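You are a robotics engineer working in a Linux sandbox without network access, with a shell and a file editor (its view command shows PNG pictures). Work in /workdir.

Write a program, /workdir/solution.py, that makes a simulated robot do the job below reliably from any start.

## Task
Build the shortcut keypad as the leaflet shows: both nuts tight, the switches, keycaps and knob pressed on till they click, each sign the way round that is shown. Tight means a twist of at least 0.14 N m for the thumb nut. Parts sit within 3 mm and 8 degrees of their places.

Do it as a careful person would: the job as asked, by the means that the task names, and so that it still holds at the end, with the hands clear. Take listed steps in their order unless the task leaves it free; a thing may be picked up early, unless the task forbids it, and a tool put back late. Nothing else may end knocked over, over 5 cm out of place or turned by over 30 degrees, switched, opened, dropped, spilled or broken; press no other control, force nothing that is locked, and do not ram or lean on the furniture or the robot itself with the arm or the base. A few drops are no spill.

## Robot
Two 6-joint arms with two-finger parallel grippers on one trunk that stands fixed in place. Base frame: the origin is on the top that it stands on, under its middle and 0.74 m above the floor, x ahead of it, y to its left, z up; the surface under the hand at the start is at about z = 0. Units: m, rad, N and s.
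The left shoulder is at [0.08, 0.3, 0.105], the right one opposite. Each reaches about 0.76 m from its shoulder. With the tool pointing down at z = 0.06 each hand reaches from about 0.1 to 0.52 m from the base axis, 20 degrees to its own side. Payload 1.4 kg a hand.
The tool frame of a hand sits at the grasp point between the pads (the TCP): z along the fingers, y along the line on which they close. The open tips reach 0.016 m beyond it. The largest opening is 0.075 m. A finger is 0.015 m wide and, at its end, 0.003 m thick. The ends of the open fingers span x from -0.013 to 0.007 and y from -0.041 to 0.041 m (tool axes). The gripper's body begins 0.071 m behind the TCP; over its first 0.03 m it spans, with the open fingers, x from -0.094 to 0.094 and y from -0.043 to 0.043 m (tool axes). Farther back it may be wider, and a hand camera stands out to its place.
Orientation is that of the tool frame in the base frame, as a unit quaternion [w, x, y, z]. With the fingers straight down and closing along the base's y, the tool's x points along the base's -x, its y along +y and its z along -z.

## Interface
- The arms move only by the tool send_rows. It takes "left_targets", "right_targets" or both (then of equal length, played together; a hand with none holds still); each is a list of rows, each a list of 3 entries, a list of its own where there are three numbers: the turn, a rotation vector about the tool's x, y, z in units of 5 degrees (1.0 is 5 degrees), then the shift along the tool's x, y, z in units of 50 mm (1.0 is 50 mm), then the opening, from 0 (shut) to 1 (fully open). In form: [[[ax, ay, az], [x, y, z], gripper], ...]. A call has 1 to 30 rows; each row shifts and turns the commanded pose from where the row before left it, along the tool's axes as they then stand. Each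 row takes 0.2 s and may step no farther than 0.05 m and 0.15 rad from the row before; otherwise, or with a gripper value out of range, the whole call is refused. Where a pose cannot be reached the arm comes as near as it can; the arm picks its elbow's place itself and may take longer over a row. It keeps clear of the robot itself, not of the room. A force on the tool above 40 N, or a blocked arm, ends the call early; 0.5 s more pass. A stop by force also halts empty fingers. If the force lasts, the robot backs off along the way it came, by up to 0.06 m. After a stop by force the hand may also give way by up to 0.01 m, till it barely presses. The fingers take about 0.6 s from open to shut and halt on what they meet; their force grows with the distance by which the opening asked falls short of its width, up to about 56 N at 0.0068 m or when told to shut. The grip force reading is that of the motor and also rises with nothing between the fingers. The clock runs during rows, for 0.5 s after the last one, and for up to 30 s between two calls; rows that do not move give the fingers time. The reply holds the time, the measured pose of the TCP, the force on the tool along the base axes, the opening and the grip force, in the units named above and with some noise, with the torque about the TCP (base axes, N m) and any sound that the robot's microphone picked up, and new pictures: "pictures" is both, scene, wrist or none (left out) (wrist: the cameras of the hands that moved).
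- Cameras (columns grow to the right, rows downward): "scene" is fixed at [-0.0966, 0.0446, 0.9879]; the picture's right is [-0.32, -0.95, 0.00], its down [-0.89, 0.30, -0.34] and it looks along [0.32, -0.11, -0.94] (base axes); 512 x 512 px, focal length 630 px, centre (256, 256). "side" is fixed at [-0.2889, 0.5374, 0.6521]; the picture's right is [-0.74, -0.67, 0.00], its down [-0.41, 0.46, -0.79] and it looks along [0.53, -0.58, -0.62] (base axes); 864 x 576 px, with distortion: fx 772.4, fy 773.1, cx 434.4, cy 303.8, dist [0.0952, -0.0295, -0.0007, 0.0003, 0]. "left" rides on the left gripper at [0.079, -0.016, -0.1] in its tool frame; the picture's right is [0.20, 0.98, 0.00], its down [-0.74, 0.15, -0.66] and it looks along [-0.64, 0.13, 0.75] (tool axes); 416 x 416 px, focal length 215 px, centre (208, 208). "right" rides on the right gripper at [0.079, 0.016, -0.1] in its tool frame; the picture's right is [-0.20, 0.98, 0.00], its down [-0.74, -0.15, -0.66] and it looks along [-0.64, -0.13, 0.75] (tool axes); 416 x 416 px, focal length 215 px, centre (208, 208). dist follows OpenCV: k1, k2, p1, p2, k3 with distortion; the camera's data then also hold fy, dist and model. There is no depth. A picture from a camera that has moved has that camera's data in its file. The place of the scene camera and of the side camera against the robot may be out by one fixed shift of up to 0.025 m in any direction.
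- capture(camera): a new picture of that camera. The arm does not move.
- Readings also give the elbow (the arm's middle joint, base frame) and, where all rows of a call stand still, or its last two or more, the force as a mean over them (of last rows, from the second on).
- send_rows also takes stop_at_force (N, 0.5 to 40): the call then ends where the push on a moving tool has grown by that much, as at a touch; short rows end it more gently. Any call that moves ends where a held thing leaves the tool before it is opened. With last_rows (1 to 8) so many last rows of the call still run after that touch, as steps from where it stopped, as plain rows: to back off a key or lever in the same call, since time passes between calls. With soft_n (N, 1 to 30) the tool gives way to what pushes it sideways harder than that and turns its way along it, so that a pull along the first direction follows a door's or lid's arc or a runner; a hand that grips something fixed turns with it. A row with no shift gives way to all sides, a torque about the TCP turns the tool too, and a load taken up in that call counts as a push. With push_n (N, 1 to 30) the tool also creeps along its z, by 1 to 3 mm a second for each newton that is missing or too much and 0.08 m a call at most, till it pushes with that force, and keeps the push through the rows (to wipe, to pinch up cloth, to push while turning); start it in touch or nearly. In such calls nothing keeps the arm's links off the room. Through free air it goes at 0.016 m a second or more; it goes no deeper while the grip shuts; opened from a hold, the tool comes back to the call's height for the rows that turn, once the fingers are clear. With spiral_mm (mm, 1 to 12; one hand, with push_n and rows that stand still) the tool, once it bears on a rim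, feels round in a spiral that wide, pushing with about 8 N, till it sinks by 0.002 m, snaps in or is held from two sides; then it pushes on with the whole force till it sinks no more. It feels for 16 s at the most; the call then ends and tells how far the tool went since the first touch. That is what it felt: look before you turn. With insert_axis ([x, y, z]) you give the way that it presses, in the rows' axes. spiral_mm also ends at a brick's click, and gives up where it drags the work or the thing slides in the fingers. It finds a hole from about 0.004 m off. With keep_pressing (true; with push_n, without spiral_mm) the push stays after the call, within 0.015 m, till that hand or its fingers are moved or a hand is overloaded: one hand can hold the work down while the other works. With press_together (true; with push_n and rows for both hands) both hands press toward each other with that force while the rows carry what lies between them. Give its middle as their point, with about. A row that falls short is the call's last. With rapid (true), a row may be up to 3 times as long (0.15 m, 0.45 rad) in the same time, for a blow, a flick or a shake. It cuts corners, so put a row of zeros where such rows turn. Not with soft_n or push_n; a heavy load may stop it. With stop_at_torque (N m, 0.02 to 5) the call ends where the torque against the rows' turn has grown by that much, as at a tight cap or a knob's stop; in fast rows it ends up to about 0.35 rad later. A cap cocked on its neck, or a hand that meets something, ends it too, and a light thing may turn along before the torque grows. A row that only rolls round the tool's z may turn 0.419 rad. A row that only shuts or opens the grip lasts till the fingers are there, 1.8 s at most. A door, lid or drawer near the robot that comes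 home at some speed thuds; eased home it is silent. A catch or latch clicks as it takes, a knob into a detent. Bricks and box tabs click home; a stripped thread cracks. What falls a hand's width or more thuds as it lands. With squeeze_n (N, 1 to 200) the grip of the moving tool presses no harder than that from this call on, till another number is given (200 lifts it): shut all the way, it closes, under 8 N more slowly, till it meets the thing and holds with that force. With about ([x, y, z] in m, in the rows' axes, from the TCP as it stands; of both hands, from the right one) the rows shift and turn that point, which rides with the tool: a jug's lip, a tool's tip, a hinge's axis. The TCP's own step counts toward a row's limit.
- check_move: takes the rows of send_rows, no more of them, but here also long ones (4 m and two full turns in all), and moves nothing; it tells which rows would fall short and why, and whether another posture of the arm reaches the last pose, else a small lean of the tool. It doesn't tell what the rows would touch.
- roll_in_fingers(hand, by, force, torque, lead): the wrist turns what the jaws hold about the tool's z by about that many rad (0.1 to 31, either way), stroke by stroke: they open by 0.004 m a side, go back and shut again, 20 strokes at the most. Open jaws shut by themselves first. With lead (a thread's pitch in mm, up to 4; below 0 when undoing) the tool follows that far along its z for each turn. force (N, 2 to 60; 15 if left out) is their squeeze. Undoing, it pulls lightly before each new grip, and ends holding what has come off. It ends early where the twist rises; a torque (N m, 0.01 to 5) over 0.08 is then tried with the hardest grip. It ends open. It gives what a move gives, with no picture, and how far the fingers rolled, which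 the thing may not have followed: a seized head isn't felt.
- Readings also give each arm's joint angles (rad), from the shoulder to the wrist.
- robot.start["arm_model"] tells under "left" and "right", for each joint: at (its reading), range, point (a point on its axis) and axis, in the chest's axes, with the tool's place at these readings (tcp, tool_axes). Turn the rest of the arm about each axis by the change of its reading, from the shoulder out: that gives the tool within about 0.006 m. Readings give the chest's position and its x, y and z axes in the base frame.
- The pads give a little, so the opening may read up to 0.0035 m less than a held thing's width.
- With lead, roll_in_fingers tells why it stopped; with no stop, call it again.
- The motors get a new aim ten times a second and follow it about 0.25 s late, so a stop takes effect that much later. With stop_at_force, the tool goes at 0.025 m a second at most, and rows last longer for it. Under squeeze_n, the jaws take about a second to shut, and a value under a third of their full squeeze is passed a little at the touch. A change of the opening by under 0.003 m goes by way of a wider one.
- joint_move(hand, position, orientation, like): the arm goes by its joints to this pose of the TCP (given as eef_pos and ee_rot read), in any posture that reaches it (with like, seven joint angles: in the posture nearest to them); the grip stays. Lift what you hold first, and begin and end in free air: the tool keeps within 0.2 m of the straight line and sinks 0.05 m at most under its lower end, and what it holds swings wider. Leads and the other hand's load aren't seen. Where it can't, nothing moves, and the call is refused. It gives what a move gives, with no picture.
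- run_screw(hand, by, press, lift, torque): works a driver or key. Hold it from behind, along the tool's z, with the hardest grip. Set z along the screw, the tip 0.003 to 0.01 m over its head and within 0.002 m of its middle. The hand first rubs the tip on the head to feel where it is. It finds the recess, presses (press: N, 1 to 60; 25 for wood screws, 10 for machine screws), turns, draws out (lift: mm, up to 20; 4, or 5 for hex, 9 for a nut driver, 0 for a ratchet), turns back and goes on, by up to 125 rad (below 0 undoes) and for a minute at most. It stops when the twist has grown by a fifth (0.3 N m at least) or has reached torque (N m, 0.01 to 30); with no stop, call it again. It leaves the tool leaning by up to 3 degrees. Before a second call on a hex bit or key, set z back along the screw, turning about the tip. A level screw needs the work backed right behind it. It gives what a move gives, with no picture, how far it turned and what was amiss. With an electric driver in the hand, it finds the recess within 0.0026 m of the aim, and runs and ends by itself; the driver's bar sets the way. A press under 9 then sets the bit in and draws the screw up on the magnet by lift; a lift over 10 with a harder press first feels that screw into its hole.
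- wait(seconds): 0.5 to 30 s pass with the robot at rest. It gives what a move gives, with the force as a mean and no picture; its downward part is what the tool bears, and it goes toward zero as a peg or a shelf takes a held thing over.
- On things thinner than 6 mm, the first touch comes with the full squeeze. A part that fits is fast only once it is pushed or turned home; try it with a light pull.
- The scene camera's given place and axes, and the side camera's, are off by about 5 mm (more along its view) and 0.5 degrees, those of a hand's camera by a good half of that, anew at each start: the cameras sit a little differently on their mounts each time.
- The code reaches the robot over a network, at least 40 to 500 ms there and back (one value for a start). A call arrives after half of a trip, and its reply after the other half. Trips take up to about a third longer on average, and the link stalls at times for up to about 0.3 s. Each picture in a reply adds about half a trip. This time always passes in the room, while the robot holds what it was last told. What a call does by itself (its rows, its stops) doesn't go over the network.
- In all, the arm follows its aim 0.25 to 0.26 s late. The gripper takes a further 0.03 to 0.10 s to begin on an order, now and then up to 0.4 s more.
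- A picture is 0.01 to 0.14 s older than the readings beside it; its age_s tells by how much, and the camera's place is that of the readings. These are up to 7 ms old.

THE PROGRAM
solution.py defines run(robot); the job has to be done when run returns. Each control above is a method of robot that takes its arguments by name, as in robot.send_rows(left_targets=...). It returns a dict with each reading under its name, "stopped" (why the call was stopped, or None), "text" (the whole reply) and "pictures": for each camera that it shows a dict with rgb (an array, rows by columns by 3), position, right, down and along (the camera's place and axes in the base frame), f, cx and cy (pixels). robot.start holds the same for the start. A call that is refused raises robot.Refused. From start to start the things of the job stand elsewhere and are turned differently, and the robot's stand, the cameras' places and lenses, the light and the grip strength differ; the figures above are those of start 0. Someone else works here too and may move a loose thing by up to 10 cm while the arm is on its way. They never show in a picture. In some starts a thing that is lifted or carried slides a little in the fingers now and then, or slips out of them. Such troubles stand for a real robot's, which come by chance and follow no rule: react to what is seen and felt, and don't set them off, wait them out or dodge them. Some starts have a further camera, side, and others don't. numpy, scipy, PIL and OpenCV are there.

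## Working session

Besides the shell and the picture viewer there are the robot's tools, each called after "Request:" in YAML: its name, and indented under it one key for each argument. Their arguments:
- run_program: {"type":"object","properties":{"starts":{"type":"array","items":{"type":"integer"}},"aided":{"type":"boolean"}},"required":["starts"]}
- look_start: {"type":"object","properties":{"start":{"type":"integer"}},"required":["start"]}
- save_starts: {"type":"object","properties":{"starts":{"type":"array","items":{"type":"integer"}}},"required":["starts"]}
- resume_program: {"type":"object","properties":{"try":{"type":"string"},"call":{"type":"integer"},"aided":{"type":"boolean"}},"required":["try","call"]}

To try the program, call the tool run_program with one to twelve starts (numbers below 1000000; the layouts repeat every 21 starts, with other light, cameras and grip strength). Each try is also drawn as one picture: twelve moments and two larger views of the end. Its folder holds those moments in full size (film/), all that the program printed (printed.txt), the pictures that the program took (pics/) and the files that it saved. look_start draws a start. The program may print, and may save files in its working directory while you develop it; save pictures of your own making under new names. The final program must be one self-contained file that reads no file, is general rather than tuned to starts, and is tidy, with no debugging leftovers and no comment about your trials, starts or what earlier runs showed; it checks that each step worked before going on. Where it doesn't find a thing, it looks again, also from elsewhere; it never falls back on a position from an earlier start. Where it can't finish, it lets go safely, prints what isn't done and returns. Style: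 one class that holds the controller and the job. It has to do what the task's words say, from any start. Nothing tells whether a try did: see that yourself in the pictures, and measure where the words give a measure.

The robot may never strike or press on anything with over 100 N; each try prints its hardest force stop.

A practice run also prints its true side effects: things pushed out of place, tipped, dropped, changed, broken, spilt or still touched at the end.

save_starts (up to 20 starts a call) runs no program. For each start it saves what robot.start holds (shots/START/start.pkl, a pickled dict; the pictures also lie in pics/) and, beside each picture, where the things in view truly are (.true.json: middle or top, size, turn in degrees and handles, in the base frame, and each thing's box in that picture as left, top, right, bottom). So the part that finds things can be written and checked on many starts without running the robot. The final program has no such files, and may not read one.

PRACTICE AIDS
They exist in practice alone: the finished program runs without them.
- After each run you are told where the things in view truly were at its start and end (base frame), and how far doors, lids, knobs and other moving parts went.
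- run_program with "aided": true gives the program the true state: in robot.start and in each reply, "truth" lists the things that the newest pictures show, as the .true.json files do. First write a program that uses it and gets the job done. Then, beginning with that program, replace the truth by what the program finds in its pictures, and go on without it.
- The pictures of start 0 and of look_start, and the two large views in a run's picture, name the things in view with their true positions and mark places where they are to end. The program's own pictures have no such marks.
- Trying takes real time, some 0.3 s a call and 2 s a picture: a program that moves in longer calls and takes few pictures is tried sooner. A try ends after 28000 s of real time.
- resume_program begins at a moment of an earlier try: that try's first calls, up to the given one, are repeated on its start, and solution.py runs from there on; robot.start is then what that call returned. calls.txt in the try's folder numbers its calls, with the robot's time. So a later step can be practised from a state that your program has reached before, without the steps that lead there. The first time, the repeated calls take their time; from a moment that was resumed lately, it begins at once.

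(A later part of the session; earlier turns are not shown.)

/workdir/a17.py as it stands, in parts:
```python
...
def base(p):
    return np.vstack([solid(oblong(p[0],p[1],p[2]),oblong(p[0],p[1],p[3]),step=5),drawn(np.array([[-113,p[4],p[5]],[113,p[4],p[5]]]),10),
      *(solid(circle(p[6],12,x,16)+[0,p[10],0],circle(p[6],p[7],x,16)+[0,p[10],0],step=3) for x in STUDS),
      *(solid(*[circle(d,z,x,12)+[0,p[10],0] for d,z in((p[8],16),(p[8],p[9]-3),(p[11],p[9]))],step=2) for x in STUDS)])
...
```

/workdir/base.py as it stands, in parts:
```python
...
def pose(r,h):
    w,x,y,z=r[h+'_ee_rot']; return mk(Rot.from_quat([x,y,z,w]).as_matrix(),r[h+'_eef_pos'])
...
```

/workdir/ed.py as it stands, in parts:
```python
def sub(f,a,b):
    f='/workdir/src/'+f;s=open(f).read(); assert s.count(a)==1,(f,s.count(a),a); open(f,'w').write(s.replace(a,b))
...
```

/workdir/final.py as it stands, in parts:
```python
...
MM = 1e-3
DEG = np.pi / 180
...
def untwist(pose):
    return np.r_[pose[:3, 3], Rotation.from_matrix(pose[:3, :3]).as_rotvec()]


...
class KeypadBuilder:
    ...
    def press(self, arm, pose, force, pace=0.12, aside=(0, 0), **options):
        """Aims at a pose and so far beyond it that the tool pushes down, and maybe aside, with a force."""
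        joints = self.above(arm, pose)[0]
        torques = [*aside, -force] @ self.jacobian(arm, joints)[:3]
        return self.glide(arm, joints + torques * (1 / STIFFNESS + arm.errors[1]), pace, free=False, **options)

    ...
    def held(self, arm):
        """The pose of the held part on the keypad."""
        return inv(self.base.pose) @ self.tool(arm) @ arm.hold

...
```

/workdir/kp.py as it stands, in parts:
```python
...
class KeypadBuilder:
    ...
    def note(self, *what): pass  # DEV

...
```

```bash
cd /workdir && sed -n 1380,1760p final.py
```

```text
        fitted = self.search([view], shape, poses, spread)[0]
        change = inv(pose @ pads) @ fitted @ pads
        if norm(change[:3, 3]) < 1.5 * MM and not trusted:
            change = frame(change[:3, :3] if long else np.eye(3), [0, 0, 0])
        thing.pose = pose @ pads @ change @ inv(across @ pads)
        arm.hold = inv(view.tool) @ thing.pose

    @staticmethod
    def deeper(view, pose, depth):
        """The shift that takes a pose so much farther down along the line of sight."""
        sight = (pose - view.camera)[:3, 3]
        return level(*sight * depth / -sight[2])

    # ------------------------------------------------------------------ picking up and putting down

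    def lowest_tip(self, arm, tool):
        return carry(tool, self.hand_points(arm.gap)[:8])[:, 2].min()

    def look_round(self, arm, joints):
        """Pictures with the wrist turned to two other sides, as far as there is room."""
        tool, views = backed(self.tool(arm, joints), 10 * MM), []
        for roll in wrap(joints[5] + np.array([-2.1, 2.1])).clip(*0.95 * arm.limits[5]):
            turned = tool @ level(yaw=(joints[5] - roll) * arm.side)
            if (self.crowding(carry(turned, self.hand_points(FULL_GAP))) == 0
                    and self.in_reach(arm, turned, {}, MM)):
                views.append(self.travel(arm, self.above(arm, turned)[0], look=True))
        return views

    def pick(self, thing, plan):
        """Looks at a part from close by and grips it.  Gives False if it has to be planned anew."""
        arm, kind, planned = plan.arm, thing.kind, thing.pose
        breadth = kind.width * (abs(plan.grasp[:2, 1]).sum() if kind.turns and not kind.long else 1)
        arm.opening = (breadth + OPENING) / FULL_GAP
        hover = self.above(arm, backed(planned @ plan.grasp, HOVER))[0]
        sides = self.look_round(arm, hover) if thing.vague else []
        view = self.travel(arm, hover, look=True)
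        if thing.vague and not self.tell_form(thing, [*sides, view]) or not self.confirm(thing, view):
            thing.tried.append(planned @ plan.grasp)
            self.locate(thing)
            return False
        turned = untwist(inv(planned) @ thing.pose)[3:] / [5, 5, 20]
        if thing.kind is not kind or abs(turned).max() > DEG:
            return False
        thing.tried.append(thing.pose @ plan.grasp)
        if not self.in_reach(arm, thing.pose @ plan.grasp, {}, 0.6 * plan.margin):
            return False
        self.straddle(thing, plan, view)
        self.centre(thing, plan)
        self.grip(arm, 0, squeeze_n=FIRM)
        if not kind.width - 3.5 * MM < arm.gap < (kind.width if plan.final else breadth) + 1.5 * MM:
            raise Mishap('the fingers missed the %s' % thing.name)
        arm.load, arm.hold = thing, self.settled(inv(self.tool(arm)) @ thing.pose, plan.hold, kind)
        thing.origin, thing.tried = thing.pose, []
        self.move(arm, backed(self.tool(arm), HOVER), pace=0.5)
        return True

    def straddle(self, thing, plan, view):
        """Brings the open fingers down beside a part, and feels how deep it lies."""
        arm, kind, grasp = plan.arm, thing.kind, thing.pose @ plan.grasp
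        clear = backed(grasp, min(kind.top - self.lowest_tip(arm, plan.grasp) + 6 * MM, 18 * MM))
        self.move(arm, clear)
        self.trim(arm, clear, 2 * MM, 4 * MM)
        self.move(arm, backed(grasp, 3 * MM), pace=0.3)
        if kind is not PLATE:
            floor = thing.pose @ level(kind.handle, 0, kind.floor)
            for depth in np.arange(0, 13, 3) * MM:
                self.press(arm, level(z=floor[2, 3] - depth - self.lowest_tip(arm, grasp)) @ grasp, 4, pace=0.09)
                push = self.push(arm)
                if push > TOUCH or self.fell_short():
                    break
            sunk = floor[2, 3] - self.lowest_tip(arm, self.tool(arm)) - GIVE * push
            if abs(sunk) > 9 * MM or push < 2.5:
                raise Mishap('the fingers do not come down beside the %s' % thing.name)
            thing.pose = self.deeper(view, floor, sunk) @ thing.pose
            self.move(arm, thing.pose @ plan.grasp, pace=0.3)

    def centre(self, thing, plan):
        """Moves the open fingers till a picture shows the part midway between them."""
        arm, kind = plan.arm, thing.kind
        spread = [2, 2, 2 if kind is PLATE else 0.3, *([2, 1, 1] if kind.long else [0.1, 0.1, 3])]
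        tolerance = np.array([8, 5, 4] if kind is PLATE else [2.6 if plan.final else 4, 4.5, 2.6]) * MM
        for _ in range(3):
            expected, grasp = thing.pose, thing.pose @ plan.grasp
            grasp = level(z=max(-self.lowest_tip(arm, grasp), 0) * (kind is PLATE)) @ grasp
            self.trim(arm, grasp, 1.5 * MM, (0.9 if kind is SWITCH else 1.5) * MM, lever=kind.half[0])
            view = self.send(arm, [arm.aim], free=False, look=True)
            poses = expected @ level(*grid(span(3, 1), span(3, 1)) * MM)
            thing.pose, score = self.search([view], thing.shape, poses, spread)
            miss = untwist(inv(thing.pose @ inv(expected) @ grasp) @ view.tool)
            if score < 0.15 or norm(miss[3:5]) > 8 * DEG:
                break
            if (abs(miss[:3]) < tolerance).all():
                return
        raise Mishap('the %s is not between the fingers' % thing.name)

    @staticmethod
    def settled(found, planned, kind):
        """Where a part comes to lie in the hand when the pads have centred it and set it straight."""
        handle = level(kind.handle, 0, kind.tips + 4 * MM) if kind is not PLATE else level(inv(planned)[0, 3])
        shift = (found @ handle - planned @ handle)[:3, 3] * [1, 0, 1]
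        return frame(np.eye(3), shift) @ planned

    def release(self, arm, room=10 * MM):
        """Takes the push off and opens the fingers."""
        arm.load, arm.opening = None, min((arm.gap + room) / FULL_GAP, 1)
        self.send(arm, [arm.motor], free=False)

    def withdraw(self, arm):
        self.move(arm, backed(self.tool(arm), 25 * MM), pace=0.4, squeeze_n=FIRM)

    def set_down(self, thing, goal, arm):
        """Puts the held part on the table."""
        tool = goal @ inv(arm.hold)
        self.travel(arm, self.above(arm, tool, 15 * MM)[0])
        self.press(arm, tool, 6)
        self.send(arm, [arm.motor], free=False)
        self.let_fall(arm)
        if goal[2, 2] < 0.5:
            vars(thing).update(vars(thing.forms[0]), vague=True)
        self.release(arm)
        self.withdraw(arm)

    def put_aside(self, arm):
        """Lifts the held part and puts it down on a free spot, or else where it was taken from."""
        self.withdraw(arm)
        spot = self.easiest(arm, arm.load, self.free_spots(arm.load), arm.hold)
        self.set_down(arm.load, arm.load.origin if spot is None else spot, arm)

    def let_fall(self, arm):
        """Takes the held part to lie on the table beneath the hand."""
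        middle = self.tool(arm) @ arm.hold @ level(*arm.load.kind.middle)
        arm.load.pose = at_height(levelled(middle), 0)

    # ------------------------------------------------------------------ putting parts on the keypad

    def touch(self, arm, spot, gap=0.0):
        """Brings the empty fingertips down on a spot of the keypad, whose depth a picture leaves in doubt;
        gives whether they have met it at about the right height, and draws them back if not."""
        arm.opening = gap / FULL_GAP
        for _ in range(2):
            view = self.visit_keypad(arm, at_height(spot, max(LOOKOUT, spot[2, 3] + 18 * MM)) @ inv(TIPS))
            goal = self.base.pose @ spot
            self.hover(arm, TIPS, goal, 8 * MM, pace=0.5)
            self.trim(arm, goal, 1.2 * MM, 4 * MM, TIPS, 8 * MM)
            sunk = self.descend(arm, TIPS, goal[2, 3], 7 * MM)
            if abs(sunk) < 7 * MM:
                self.place_keypad(self.deeper(view, goal, sunk) @ self.base.pose)
                return True
            self.withdraw(arm)
            self.ground_keypad()
        return False

    def feel_keypad(self, thing, arm, yaw):
        """Feels how high the keypad stands, on a broad face at or beside a small part's place."""
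        spot, gap = level(thing.x, 0, PLATE.seat + PLATE.top, yaw), 22 * MM
        if thing.kind is CAP:
            spot, gap = at_height(spot, CAP.entry), 0
        elif thing.kind is KNOB:
            spot, gap = level(SLOTS[4] * MM, 0, CAP.seat + CAP.top, yaw), 0
        if not self.touch(arm, spot, gap):
            raise Mishap('the keypad is not felt where the %s belongs' % thing.name)
        self.withdraw(arm)

    def held(self, arm):
        """The pose of the held part on the keypad."""
        return inv(self.base.pose) @ self.tool(arm) @ arm.hold

    def bear(self, arm, pose, force, aside=(0, 0), **options):
        """Presses the held part toward a pose on the keypad."""
        tool = self.base.pose @ pose @ inv(arm.hold)
        view = self.press(arm, tool, force, aside=self.base.pose[:2, :2] @ aside, **options)
        return view

    def align(self, arm, pose):
        """Brings the held part's leading point to where it would sink onto a pose on the keypad."""
        kind = arm.load.kind
        lead, rise = arm.hold @ level(kind.lead), (8 if kind.long else 6) * MM
        view = self.hover(arm, lead, self.base.pose @ pose, rise, pace=0.5, look=not kind.long)
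        if view:
            arm.load.pose = view.tool @ arm.hold
            self.watch_keypad(view)
        self.trim(arm, self.base.pose @ pose, 0.4 * MM, 0.4 * rise, lead, rise, kind.lever)

    def slide_in(self, arm, aim, way):
        """Dips one corner of a leaning switch into its hole, slides it into the hole's corner and sets it
        upright; gives whether it has gone in."""
        leaning = at_height(aim, SWITCH.entry)
        leaning[:3, :3] = turn(np.cross([0, 0, LEAN], [*way, 0])) @ aim[:3, :3]
        self.align(arm, level(*way * -2.4 * MM) @ leaning)
        self.sink(arm, arm.hold, (self.base.pose @ leaning)[2, 3], 2)
        self.bear(arm, at_height(leaning, 23 * MM), 1.5, 3 * way)
        self.bear(arm, at_height(aim, 22 * MM), 1, 0.5 * way)
        caught = norm((self.held(arm) - aim)[:2, 3]) < 3.7 * MM
        if caught:
            self.bear(arm, level(*self.held(arm)[:2, 3], aim[2, 3], heading(aim)), SWITCH.force)
        return 'snap' in self.sounds or (caught and self.held(arm)[2, 3] + GIVE * SWITCH.force < 21 * MM)

    def slip_on(self, arm, aim):
        """Lowers the held part over its stud, stem or shaft for as long as it follows; gives whether it has
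        gone on."""
        kind = arm.load.kind
        entry, lead = at_height(aim, kind.entry) @ twist([kind.lead, 0, 0, 0, kind.dip, 0]), arm.hold @ level(kind.lead)
        self.align(arm, entry)
        sunk = self.descend(arm, lead, (self.base.pose @ (aim if kind is CAP else entry))[2, 3], 4 * MM)
        if sunk < 2.5 * MM and kind not in (CAP, KNOB):
            return False
        if kind.long:
            return self.thread(arm, heading(aim))
        if 'snap' not in self.sounds:
            self.bear(arm, level(*self.held(arm)[:2, 3], kind.seat, heading(aim)), kind.force)
        sunk = kind.entry - self.held(arm)[2, 3] - GIVE * kind.force
        return 'snap' in self.sounds or (sunk > 4 * MM and kind is not CAP)

    def thread(self, arm, yaw):
        """Lowers a long part that has found one stud, and swings it from side to side till the other end has
        found its own; gives whether both ends have gone down over their studs."""
        kind, lead = arm.load.kind, level(arm.load.kind.lead)

        def lower(height, force):
            pose = level(*(self.held(arm) @ lead)[:2, 3], height, yaw) @ inv(lead)
            self.watch_load(self.bear(arm, pose, force, look=True))
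            ends = carry(self.held(arm), np.outer(STUDS, [MM, 0, 0]))
            return ends[:, 2].max() < height + 5 * MM, np.ptp(ends[:, 1]) < 12 * MM

        for swing in (0.03, 0.045, 0.06, 0):
            down, straight = lower(kind.entry - 10 * MM, 1)
            if down:
                return straight and all(lower(kind.seat, kind.force))
            if swing:
                spin = np.linalg.solve(self.jacobian(arm, arm.link, arm.hold @ lead), [0, 0, 0, 0, 0, swing])
                self.send(arm, arm.aim + np.outer(np.sin(np.linspace(0, 4 * np.pi, 29)), spin), free=False)
        return False

    @staticmethod
    def likeliest(misses, sight, bias):
        """The likeliest spot for a part's hole that misses have not ruled out.  Pictures leave most doubt along
        the camera's line of sight, and a bias along it."""
        spots = grid(span(4.5, 0.25), span(4.5, 0.25)).T
        chance = (1 + ((spots[:, 0] - bias) / 3) ** 2 + (spots[:, 1] / 2) ** 2) ** -3
        spots = spots @ turn([0, 0, -sight])[:2, :2] * MM
        for spot, weight in misses:
            chance *= 1 - weight * np.exp(-0.5 * (norm(spots - spot, axis=1) / (0.7 * MM)) ** 2)
        return spots[chance.argmax()]

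    def ease_grip(self, arm):
        """Holds a keycap so lightly that it can settle on its switch without levering that out."""
        self.grip(arm, 0, squeeze_n=LIGHT)

    def mount(self, thing, slot, arm):
        """Brings the held part over its place and offers it, a little aside each time, till it goes in."""
        kind, lookout = thing.kind, at_height(slot, LOOKOUT) @ inv(arm.hold)
        if kind.long:
            self.watch_load(self.travel(arm, self.above(arm, self.base.pose @ lookout)[0], look=True), trusted=True)
        else:
            self.visit_keypad(arm, lookout)
        if kind is CAP:
            self.ease_grip(arm)
        self.sounds, misses = [], []
        for way in np.tile(DIAGONALS, (4 if kind.long else 2, 1)):
            spot = self.likeliest(misses, heading(lookout), kind is BOARD)
            aim = level(*spot) @ slot
            if self.slide_in(arm, aim, way) if kind is SWITCH else self.slip_on(arm, aim):
                break
            misses += [(spot, 0.35), (((self.held(arm) - slot) @ level(kind.lead))[:2, 3], 0.85)]
            self.send(arm, [arm.motor], free=False)
            clear = level(*self.held(arm)[:2, 3], kind.entry + 8 * MM, heading(slot))
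            self.watch_load(self.move(arm, self.base.pose @ clear @ inv(arm.hold), look=True, pace=0.3))
        else:
            raise Mishap('the %s does not go in' % thing.name)
        if kind is not CAP:
            self.send(arm, [arm.motor], free=False)
        self.release(arm, (22 if kind in (SWITCH, CAP, KNOB) else 10) * MM)
        thing.slot, thing.pose = slot, self.base.pose @ slot
        self.withdraw(arm)

    def press_home(self, thing):
        """Presses on a part of the keypad with the fingertips; gives whether it stood as high as it should."""
        spots = level(thing.x, 0, thing.kind.seat + thing.kind.top, np.arange(0, 360, 15) * DEG)
        tools, verdicts = self.base.pose @ spots @ inv(TIPS), {}
        options = [(cost + (arm is not self.busy) + 3 * abs(spot[1, 0]), arm, spot, tool) for arm in self.arms
                   for cost, spot, tool in zip(self.effort(arm, thing, tools, -thing.kind.width), spots, tools)]
        for cost, arm, spot, tool in sorted(options, key=lambda option: option[0]):
            if cost < np.inf and self.in_reach(arm, tool, verdicts, 3 * MM):
                break
        else:
            raise Stuck('no hand can press on the %s' % thing.name)
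        clicks = self.clicks
        if not self.touch(arm, spot):
            return False
        for force in (13, 19):
            if self.clicks == clicks:
                self.press(arm, self.tool(arm), force)
        self.send(arm, [arm.motor], free=False)
        self.withdraw(arm)
        return True

    def unlatched(self):
        """How many parts on the keypad have not clicked, or have sprung out again."""
        return max(sum(thing.slot is not None for thing in self.things[5:]) - self.clicks, 0)

    def make_fast(self):
        """Presses on the parts of the keypad, the newest first, till all have clicked.  Switches spring out where
        the nuts clamp the plate off its middle, so the nuts are eased while the switches set it right."""
        parts = [thing for thing in reversed(self.things[5:]) if thing.slot is not None]
        parts.sort(key=lambda thing: thing.done)
        caps, sprung = [thing for thing in parts if thing.kind is CAP], self.sprung
        for nut in self.nuts:
            if nut.done and sprung > bool(caps):
                self.loosen(nut)
        bare = [thing for thing in parts if thing in caps or all(thing.x != cap.x for cap in caps)]
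        for thing in bare[:1] + (bare if sprung else []) + bare[:1]:
            if not self.press_home(thing):
                break
            if self.unlatched() and sprung and thing in caps:
                return self.take_off(thing)
            if not self.unlatched() or self.sprung > sprung:
                return
        thing.slot, thing.done, thing.upset = None, False, True
        raise Mishap('the %s does not sit in its place' % thing.name)

    def grip_cap(self, cap):
        """Grips a keycap where it sits on the keypad; gives the arm."""
        plan = self.plan(cap)
        arm = plan.arm
        if not self.touch(arm, level(cap.x, 0, CAP.seat + CAP.top, heading(cap.slot @ plan.grasp @ TIPS))):
            raise Mishap('the %s is not felt in its place' % cap.name)
        self.move(arm, backed(self.tool(arm), 8 * MM), pace=0.3)
        self.grip(arm, CAP.width + OPENING)
        self.move(arm, cap.pose @ plan.grasp, pace=0.3)
        self.trim(arm, cap.pose @ plan.grasp, MM, MM)
        self.grip(arm, 0, squeeze_n=FIRM)
        arm.hold = self.settled(inv(self.tool(arm)) @ cap.pose, plan.hold, CAP)
        return arm

    def take_off(self, cap):
        """Pulls a keycap off a switch that has come loose beneath it, as that will not click through the cap.  A
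        slight twist wedges the switch in the plate meanwhile."""
        arm = self.grip_cap(cap)
        for yaw in np.array([8, -8, 7, -7, 9, -9]) * DEG:
            self.sounds = []
            for pose in level(0, 0, np.array([0, 6, 4]) * MM, np.array([yaw, yaw, 0])):
                self.move(arm, cap.pose @ pose @ inv(arm.hold), pace=0.3, free=False)
            if self.sounds[-1:] == ['pop']:
                arm.load, cap.slot, cap.done = cap, None, False
                next(thing for thing in self.things[5:] if thing.x == cap.x).done = False
                return self.put_aside(arm)
            self.bear(arm, cap.slot, SWITCH.force)
        raise Mishap('the %s does not come off its loose switch' % cap.name)

    # ------------------------------------------------------------------ the nuts

    def stroke_poses(self, nut, height, yaws):
        return self.base.pose @ level(nut.x, 0, height, yaws) @ inv(TIPS)

    def stroke_range(self, nut):
        """The arm with the longest run of turns, clockwise from above, in which it can work on a nut."""
        yaws, options = -np.arange(72) * 5 * DEG, []
        tools = self.stroke_poses(nut, 0.028, yaws)
        for arm in self.arms:
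            joints, efforts = self.solve(arm, tools)[0], self.effort(arm, nut, tools, OPENING)
            for count, start in itertools.product((35, 28, 21, 14), range(0, 72, 2)):
                window = (start + np.arange(count)) % 72
                if abs(np.diff(joints[window, 5])).max() < 1:
                    cost = efforts[window].max() + 150 / count + (arm is not self.busy)
                    options.append((cost, arm, joints[window[::3]], yaws[start] + yaws[:count]))
        for cost, arm, path, window in sorted(options, key=lambda option: option[0]):
            self.make_way(arm)
            path = np.vstack([np.linspace(arm.aim, self.hub(path[0]), 4)[1:], path])
            if cost < np.inf and self.allowed(arm, path):
                return arm, window
        raise Stuck('no hand can turn the %s' % nut.name)

    def sweep(self, arm, nut, height, yaws, **options):
        """Turns the hand about a nut."""
        joints = self.solve(arm, self.stroke_poses(nut, height, yaws))[0]
        ahead = np.tanh(np.gradient(joints, axis=0) / 0.01) * (SLIDE + BACKLASH)
        self.send(arm, (joints + ahead)[1:], **options)

    def turn_to(self, arm, nut, height, yaws, yaw, **options):
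        """Turns the hand about a nut as fast as it goes; gives how far it has turned clockwise."""
        start = self.stroke_angle(arm, yaws)
```

```bash
cd /workdir && sed -n 1760,1930p final.py
```

```text
        start = self.stroke_angle(arm, yaws)
        steps = np.linspace(start, yaw, int(abs(yaw - start) / (22 * DEG)) + 2)
        self.sweep(arm, nut, height, steps, rapid=True, **options)
        return start - self.stroke_angle(arm, yaws)

    def stroke_angle(self, arm, yaws):
        return yaws.mean() + wrap(heading(inv(self.base.pose) @ self.tool(arm) @ DOWN) - yaws.mean())

    def draw_tight(self, arm, nut, yaws):
        """Turns a nut on in small steps with a firm grip; gives whether the twist has reached its mark."""
        start, twists = min(yaws.mean() + 45 * DEG, yaws[0]), [0]
        self.turn_to(arm, nut, 0.030, yaws, start)
        self.grip(arm, 0, squeeze_n=FIRM)
        for yaw in np.arange(start, max(start - 100 * DEG, yaws[-1]) + 5 * DEG, -5 * DEG):
            self.sweep(arm, nut, 0.028, yaw - np.array([0, 2.5, 5]) * DEG, free=False)
            twists.append(self.reply[arm.name + '_ft_torque'][2])
            if np.mean(twists[-2:]) > TIGHT:
                break
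        self.release(arm, 12 * MM)
        return np.mean(twists[-2:]) > TIGHT

    def reach_round(self, nut):
        """Brings open fingers round a nut on its stud; gives the arm and the turns in which it can work."""
        arm, yaws = self.stroke_range(nut)
        if not self.touch(arm, level(nut.x, 0, nut.slot[2, 3] + NUT.top, yaws.mean())):
            nut.slot = nut.slot if nut.turned else None
            raise Mishap('the %s is not on its stud' % nut.name)
        over = self.stroke_poses(nut, 0.049, yaws.mean())
        self.move(arm, over, pace=0.3)
        self.grip(arm, NUT.width + 12 * MM)
        self.trim(arm, over, 1.5 * MM, 4 * MM)
        self.move(arm, self.stroke_poses(nut, 0.032, yaws.mean()), pace=0.5)
        return arm, yaws

    def tighten(self, nut):
        """Runs a nut down its stud stroke by stroke, and then draws it tight."""
        arm, yaws = self.reach_round(nut)
        limit = nut.turned + 10
        while nut.turned < limit:
            height = max(0.032 - nut.turned * 0.5 * MM, 0.029)
            self.turn_to(arm, nut, height, yaws, yaws[0])
            self.grip(arm, 0, squeeze_n=10)
            if arm.gap < NUT.width - 5 * MM:
                nut.slot = nut.slot if nut.turned else None
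                raise Mishap('the %s is not on its stud' % nut.name)
            nut.turned += self.turn_to(arm, nut, height, yaws, yaws[-1], free=False, stop_at_torque=0.1) / (2 * np.pi)
            stopped = self.reply['stopped']
            self.release(arm, 12 * MM)
            if (stopped or nut.turned > 6.5) and self.draw_tight(arm, nut, yaws):
                nut.slot, nut.done = at_height(nut.slot, PLATE.seat + PLATE.top), True
                return self.withdraw(arm)
        raise Stuck('the %s does not get tight' % nut.name)

    def loosen(self, nut):
        """Turns a nut back till it is clear of the plate, slowly at first and with the hardest grip."""
        eased = 0
        for _ in range(6):
            arm, yaws = self.reach_round(nut)
            start, nut.done = max(yaws.mean() - 45 * DEG, yaws[-1]), False
            self.turn_to(arm, nut, 0.030, yaws, start)
            self.trim(arm, self.stroke_poses(nut, 0.029, start), 1.2 * MM, 2 * MM)
            self.grip(arm, 0, squeeze_n=200)
            self.sweep(arm, nut, 0.029, start + np.arange(0, 41, 4) * DEG, free=False, stop_at_torque=1)
            if not self.reply['stopped']:
                self.turn_to(arm, nut, 0.029, yaws, yaws[0], free=False, stop_at_torque=1)
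            if not self.reply['stopped'] and arm.gap > NUT.width - 5 * MM:
                eased += yaws[0] - start
            self.release(arm, 12 * MM)
            self.withdraw(arm)
            if eased > 110 * DEG:
                return
        raise Stuck('the %s does not come loose' % nut.name)

    # ------------------------------------------------------------------ the job

    def bring(self, thing):
        """Takes a part from where it lies to its place, or one step nearer."""
        if thing.pose is None and not self.locate(thing):
            raise Stuck('the %s is nowhere to be seen' % thing.name)
        plan = self.plan(thing)
        slot = inv(self.base.pose) @ plan.goal
        if plan.final and thing.kind.long:
            self.measure_studs(plan.arm, at_height(slot, LOOKOUT) @ inv(plan.hold))
        elif plan.final:
            self.feel_keypad(thing, plan.arm, heading(slot @ inv(plan.hold) @ TIPS))
        if self.unlatched() or not self.pick(thing, plan):
            return
        if plan.final:
            self.mount(thing, slot, plan.arm)
        else:
            self.set_down(thing, plan.goal, plan.arm)

    def recover(self, thing):
        """After a mishap: puts down what is still held, or lets go and looks where the part has got to."""
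        arm, thing.upset = self.busy, True
        if arm and arm.load and arm.gap > arm.load.kind.width - 5 * MM:
            return self.put_aside(arm)
        if arm:
            if arm.load:
                self.let_fall(arm)
            self.release(arm, max(thing.kind.width + 10 * MM - arm.gap, 0))
            self.withdraw(arm)
        if thing.slot is None:
            self.locate(thing)

    def fit(self, thing):
        """Takes a part one step further, once all that is on the keypad has clicked."""
        if self.unlatched():
            return self.make_fast()
        self.sprung = 0
        if thing.slot is None:
            self.bring(thing)
        elif thing.kind is NUT:
            self.tighten(thing)
        else:
            thing.done = True

    def build(self):
        """Works on the first part that isn't done till there is none, and tries again after mishaps."""
        tries, upset = Counter(), None
        while upset or not all(thing.done for thing in self.things):
            thing = upset or next(thing for thing in self.things if not thing.done)
            tries[thing.name] += 1
            if tries[thing.name] > 40:
                raise Stuck('the %s could not be fitted' % thing.name)
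            try:
                self.recover(thing) if upset else self.fit(thing)
                upset = None
                if all(other.done for other in self.things):
                    self.stand_clear()
                    self.things[-1].done = not self.unlatched()
            except Mishap as mishap:
                print('Trying again:', mishap)
                upset = thing

    def stand_clear(self):
        """Puts down or lets go of what is held, and takes the hand away."""
        arm = self.busy
        if arm and arm.load:
            self.recover(arm.load)
        elif arm and self.tool(arm)[2, 3] < LOOKOUT + TIP:
            self.release(arm)
            self.withdraw(arm)
        if self.busy:
            self.travel(self.busy, PARK)

    def work(self):
        try:
            self.survey()
            self.find_parts()
            self.feel_table()
            self.forget_parts()
            self.find_parts()
            self.build()
        except (Stuck, Mishap) as trouble:
            print('Stopped:', trouble)
        try:
            self.stand_clear()
        except (Stuck, Mishap) as trouble:
            print('The hands are not clear:', trouble)
        missing = [thing.name for thing in self.things if not thing.done]
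        print('Not done: ' + ', '.join(missing) if missing else 'The keypad is built.')


def run(robot):
    KeypadBuilder(robot).work()
```

```bash
cd /workdir && grep -n "view = self.press(arm, tool, force, aside" -A4 src/60_handle.py; cat fin.py; cat mk.sh
```

```text
261:        view = self.press(arm, tool, force, aside=self.base.pose[:2, :2] @ aside, **options)
262-        self.note('bear', force, untwist(inv(pose) @ self.held(arm)) / np.repeat([MM, DEG], 3), self.reply[arm.name + '_wrist_force'][2])
263-        return view
264-
265-    def align(self, arm, pose):
import re,sys
out=[l for l in open('kp.py') if 'self.note(' not in l and '# DEV' not in l]
t=''.join(out)
t=re.sub(r'\n\n\n(    # -----)',r'\n\n\1',t)
open('final.py','w').write(t)
compile(t,'final.py','exec')
L=t.split('\n');print(len(L),'lines; long:',[(i+1,len(l)) for i,l in enumerate(L) if len(l)>120])
import ast
tree=ast.parse(t)
names=[n.id for n in ast.walk(tree) if isinstance(n,ast.Name) and isinstance(n.ctx,ast.Load)]+[n.attr for n in ast.walk(tree) if isinstance(n,ast.Attribute) and isinstance(n.ctx,ast.Load)]
print('unused defs',[n.name for n in ast.walk(tree) if isinstance(n,(ast.FunctionDef,ast.ClassDef)) and n.name not in names])
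print('unused consts',[x.id for n in tree.body if isinstance(n,ast.Assign) for x in n.targets if isinstance(x,ast.Name) and x.id not in names])
for f in ast.walk(tree):
    if isinstance(f,ast.FunctionDef):
        ld={n.id for n in ast.walk(f) if isinstance(n,ast.Name) and isinstance(n.ctx,ast.Load)}
        st={n.id for n in ast.walk(f) if isinstance(n,ast.Name) and isinstance(n.ctx,ast.Store)}|{a.arg for a in f.args.args}
        if st-ld-{'_'}: print(f.name,st-ld-{'_'})
#!/bin/sh
cd /workdir; cat src/*.py > kp.py; python3 -m pyflakes kp.py 2>/dev/null; python3 -c "import kp"
```

```bash
cd /workdir && python - <<'E'
from ed import *
sub('60_handle.py',"""        view = self.press(arm, tool, force, aside=self.base.pose[:2, :2] @ aside, **options)
        self.note('bear', force, untwist(inv(pose) @ self.held(arm)) / np.repeat([MM, DEG], 3), self.reply[arm.name + '_wrist_force'][2])
        return view
""","""        view = self.press(arm, tool, force, aside=self.base.pose[:2, :2] @ aside, **options)  # DEV
        self.note('bear', force, untwist(inv(pose) @ self.held(arm)) / np.repeat([MM, DEG], 3), self.reply[arm.name + '_wrist_force'][2])
        return view  # DEV
        return self.press(arm, tool, force, aside=self.base.pose[:2, :2] @ aside, **options)
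""")
E
./mk.sh; python fin.py; cp final.py solution.py; cp -r src src_071; cp final.py final_071.py
```

```text
1925 lines; long: []
unused defs ['run', '__init__', '__init__']
unused consts []
```

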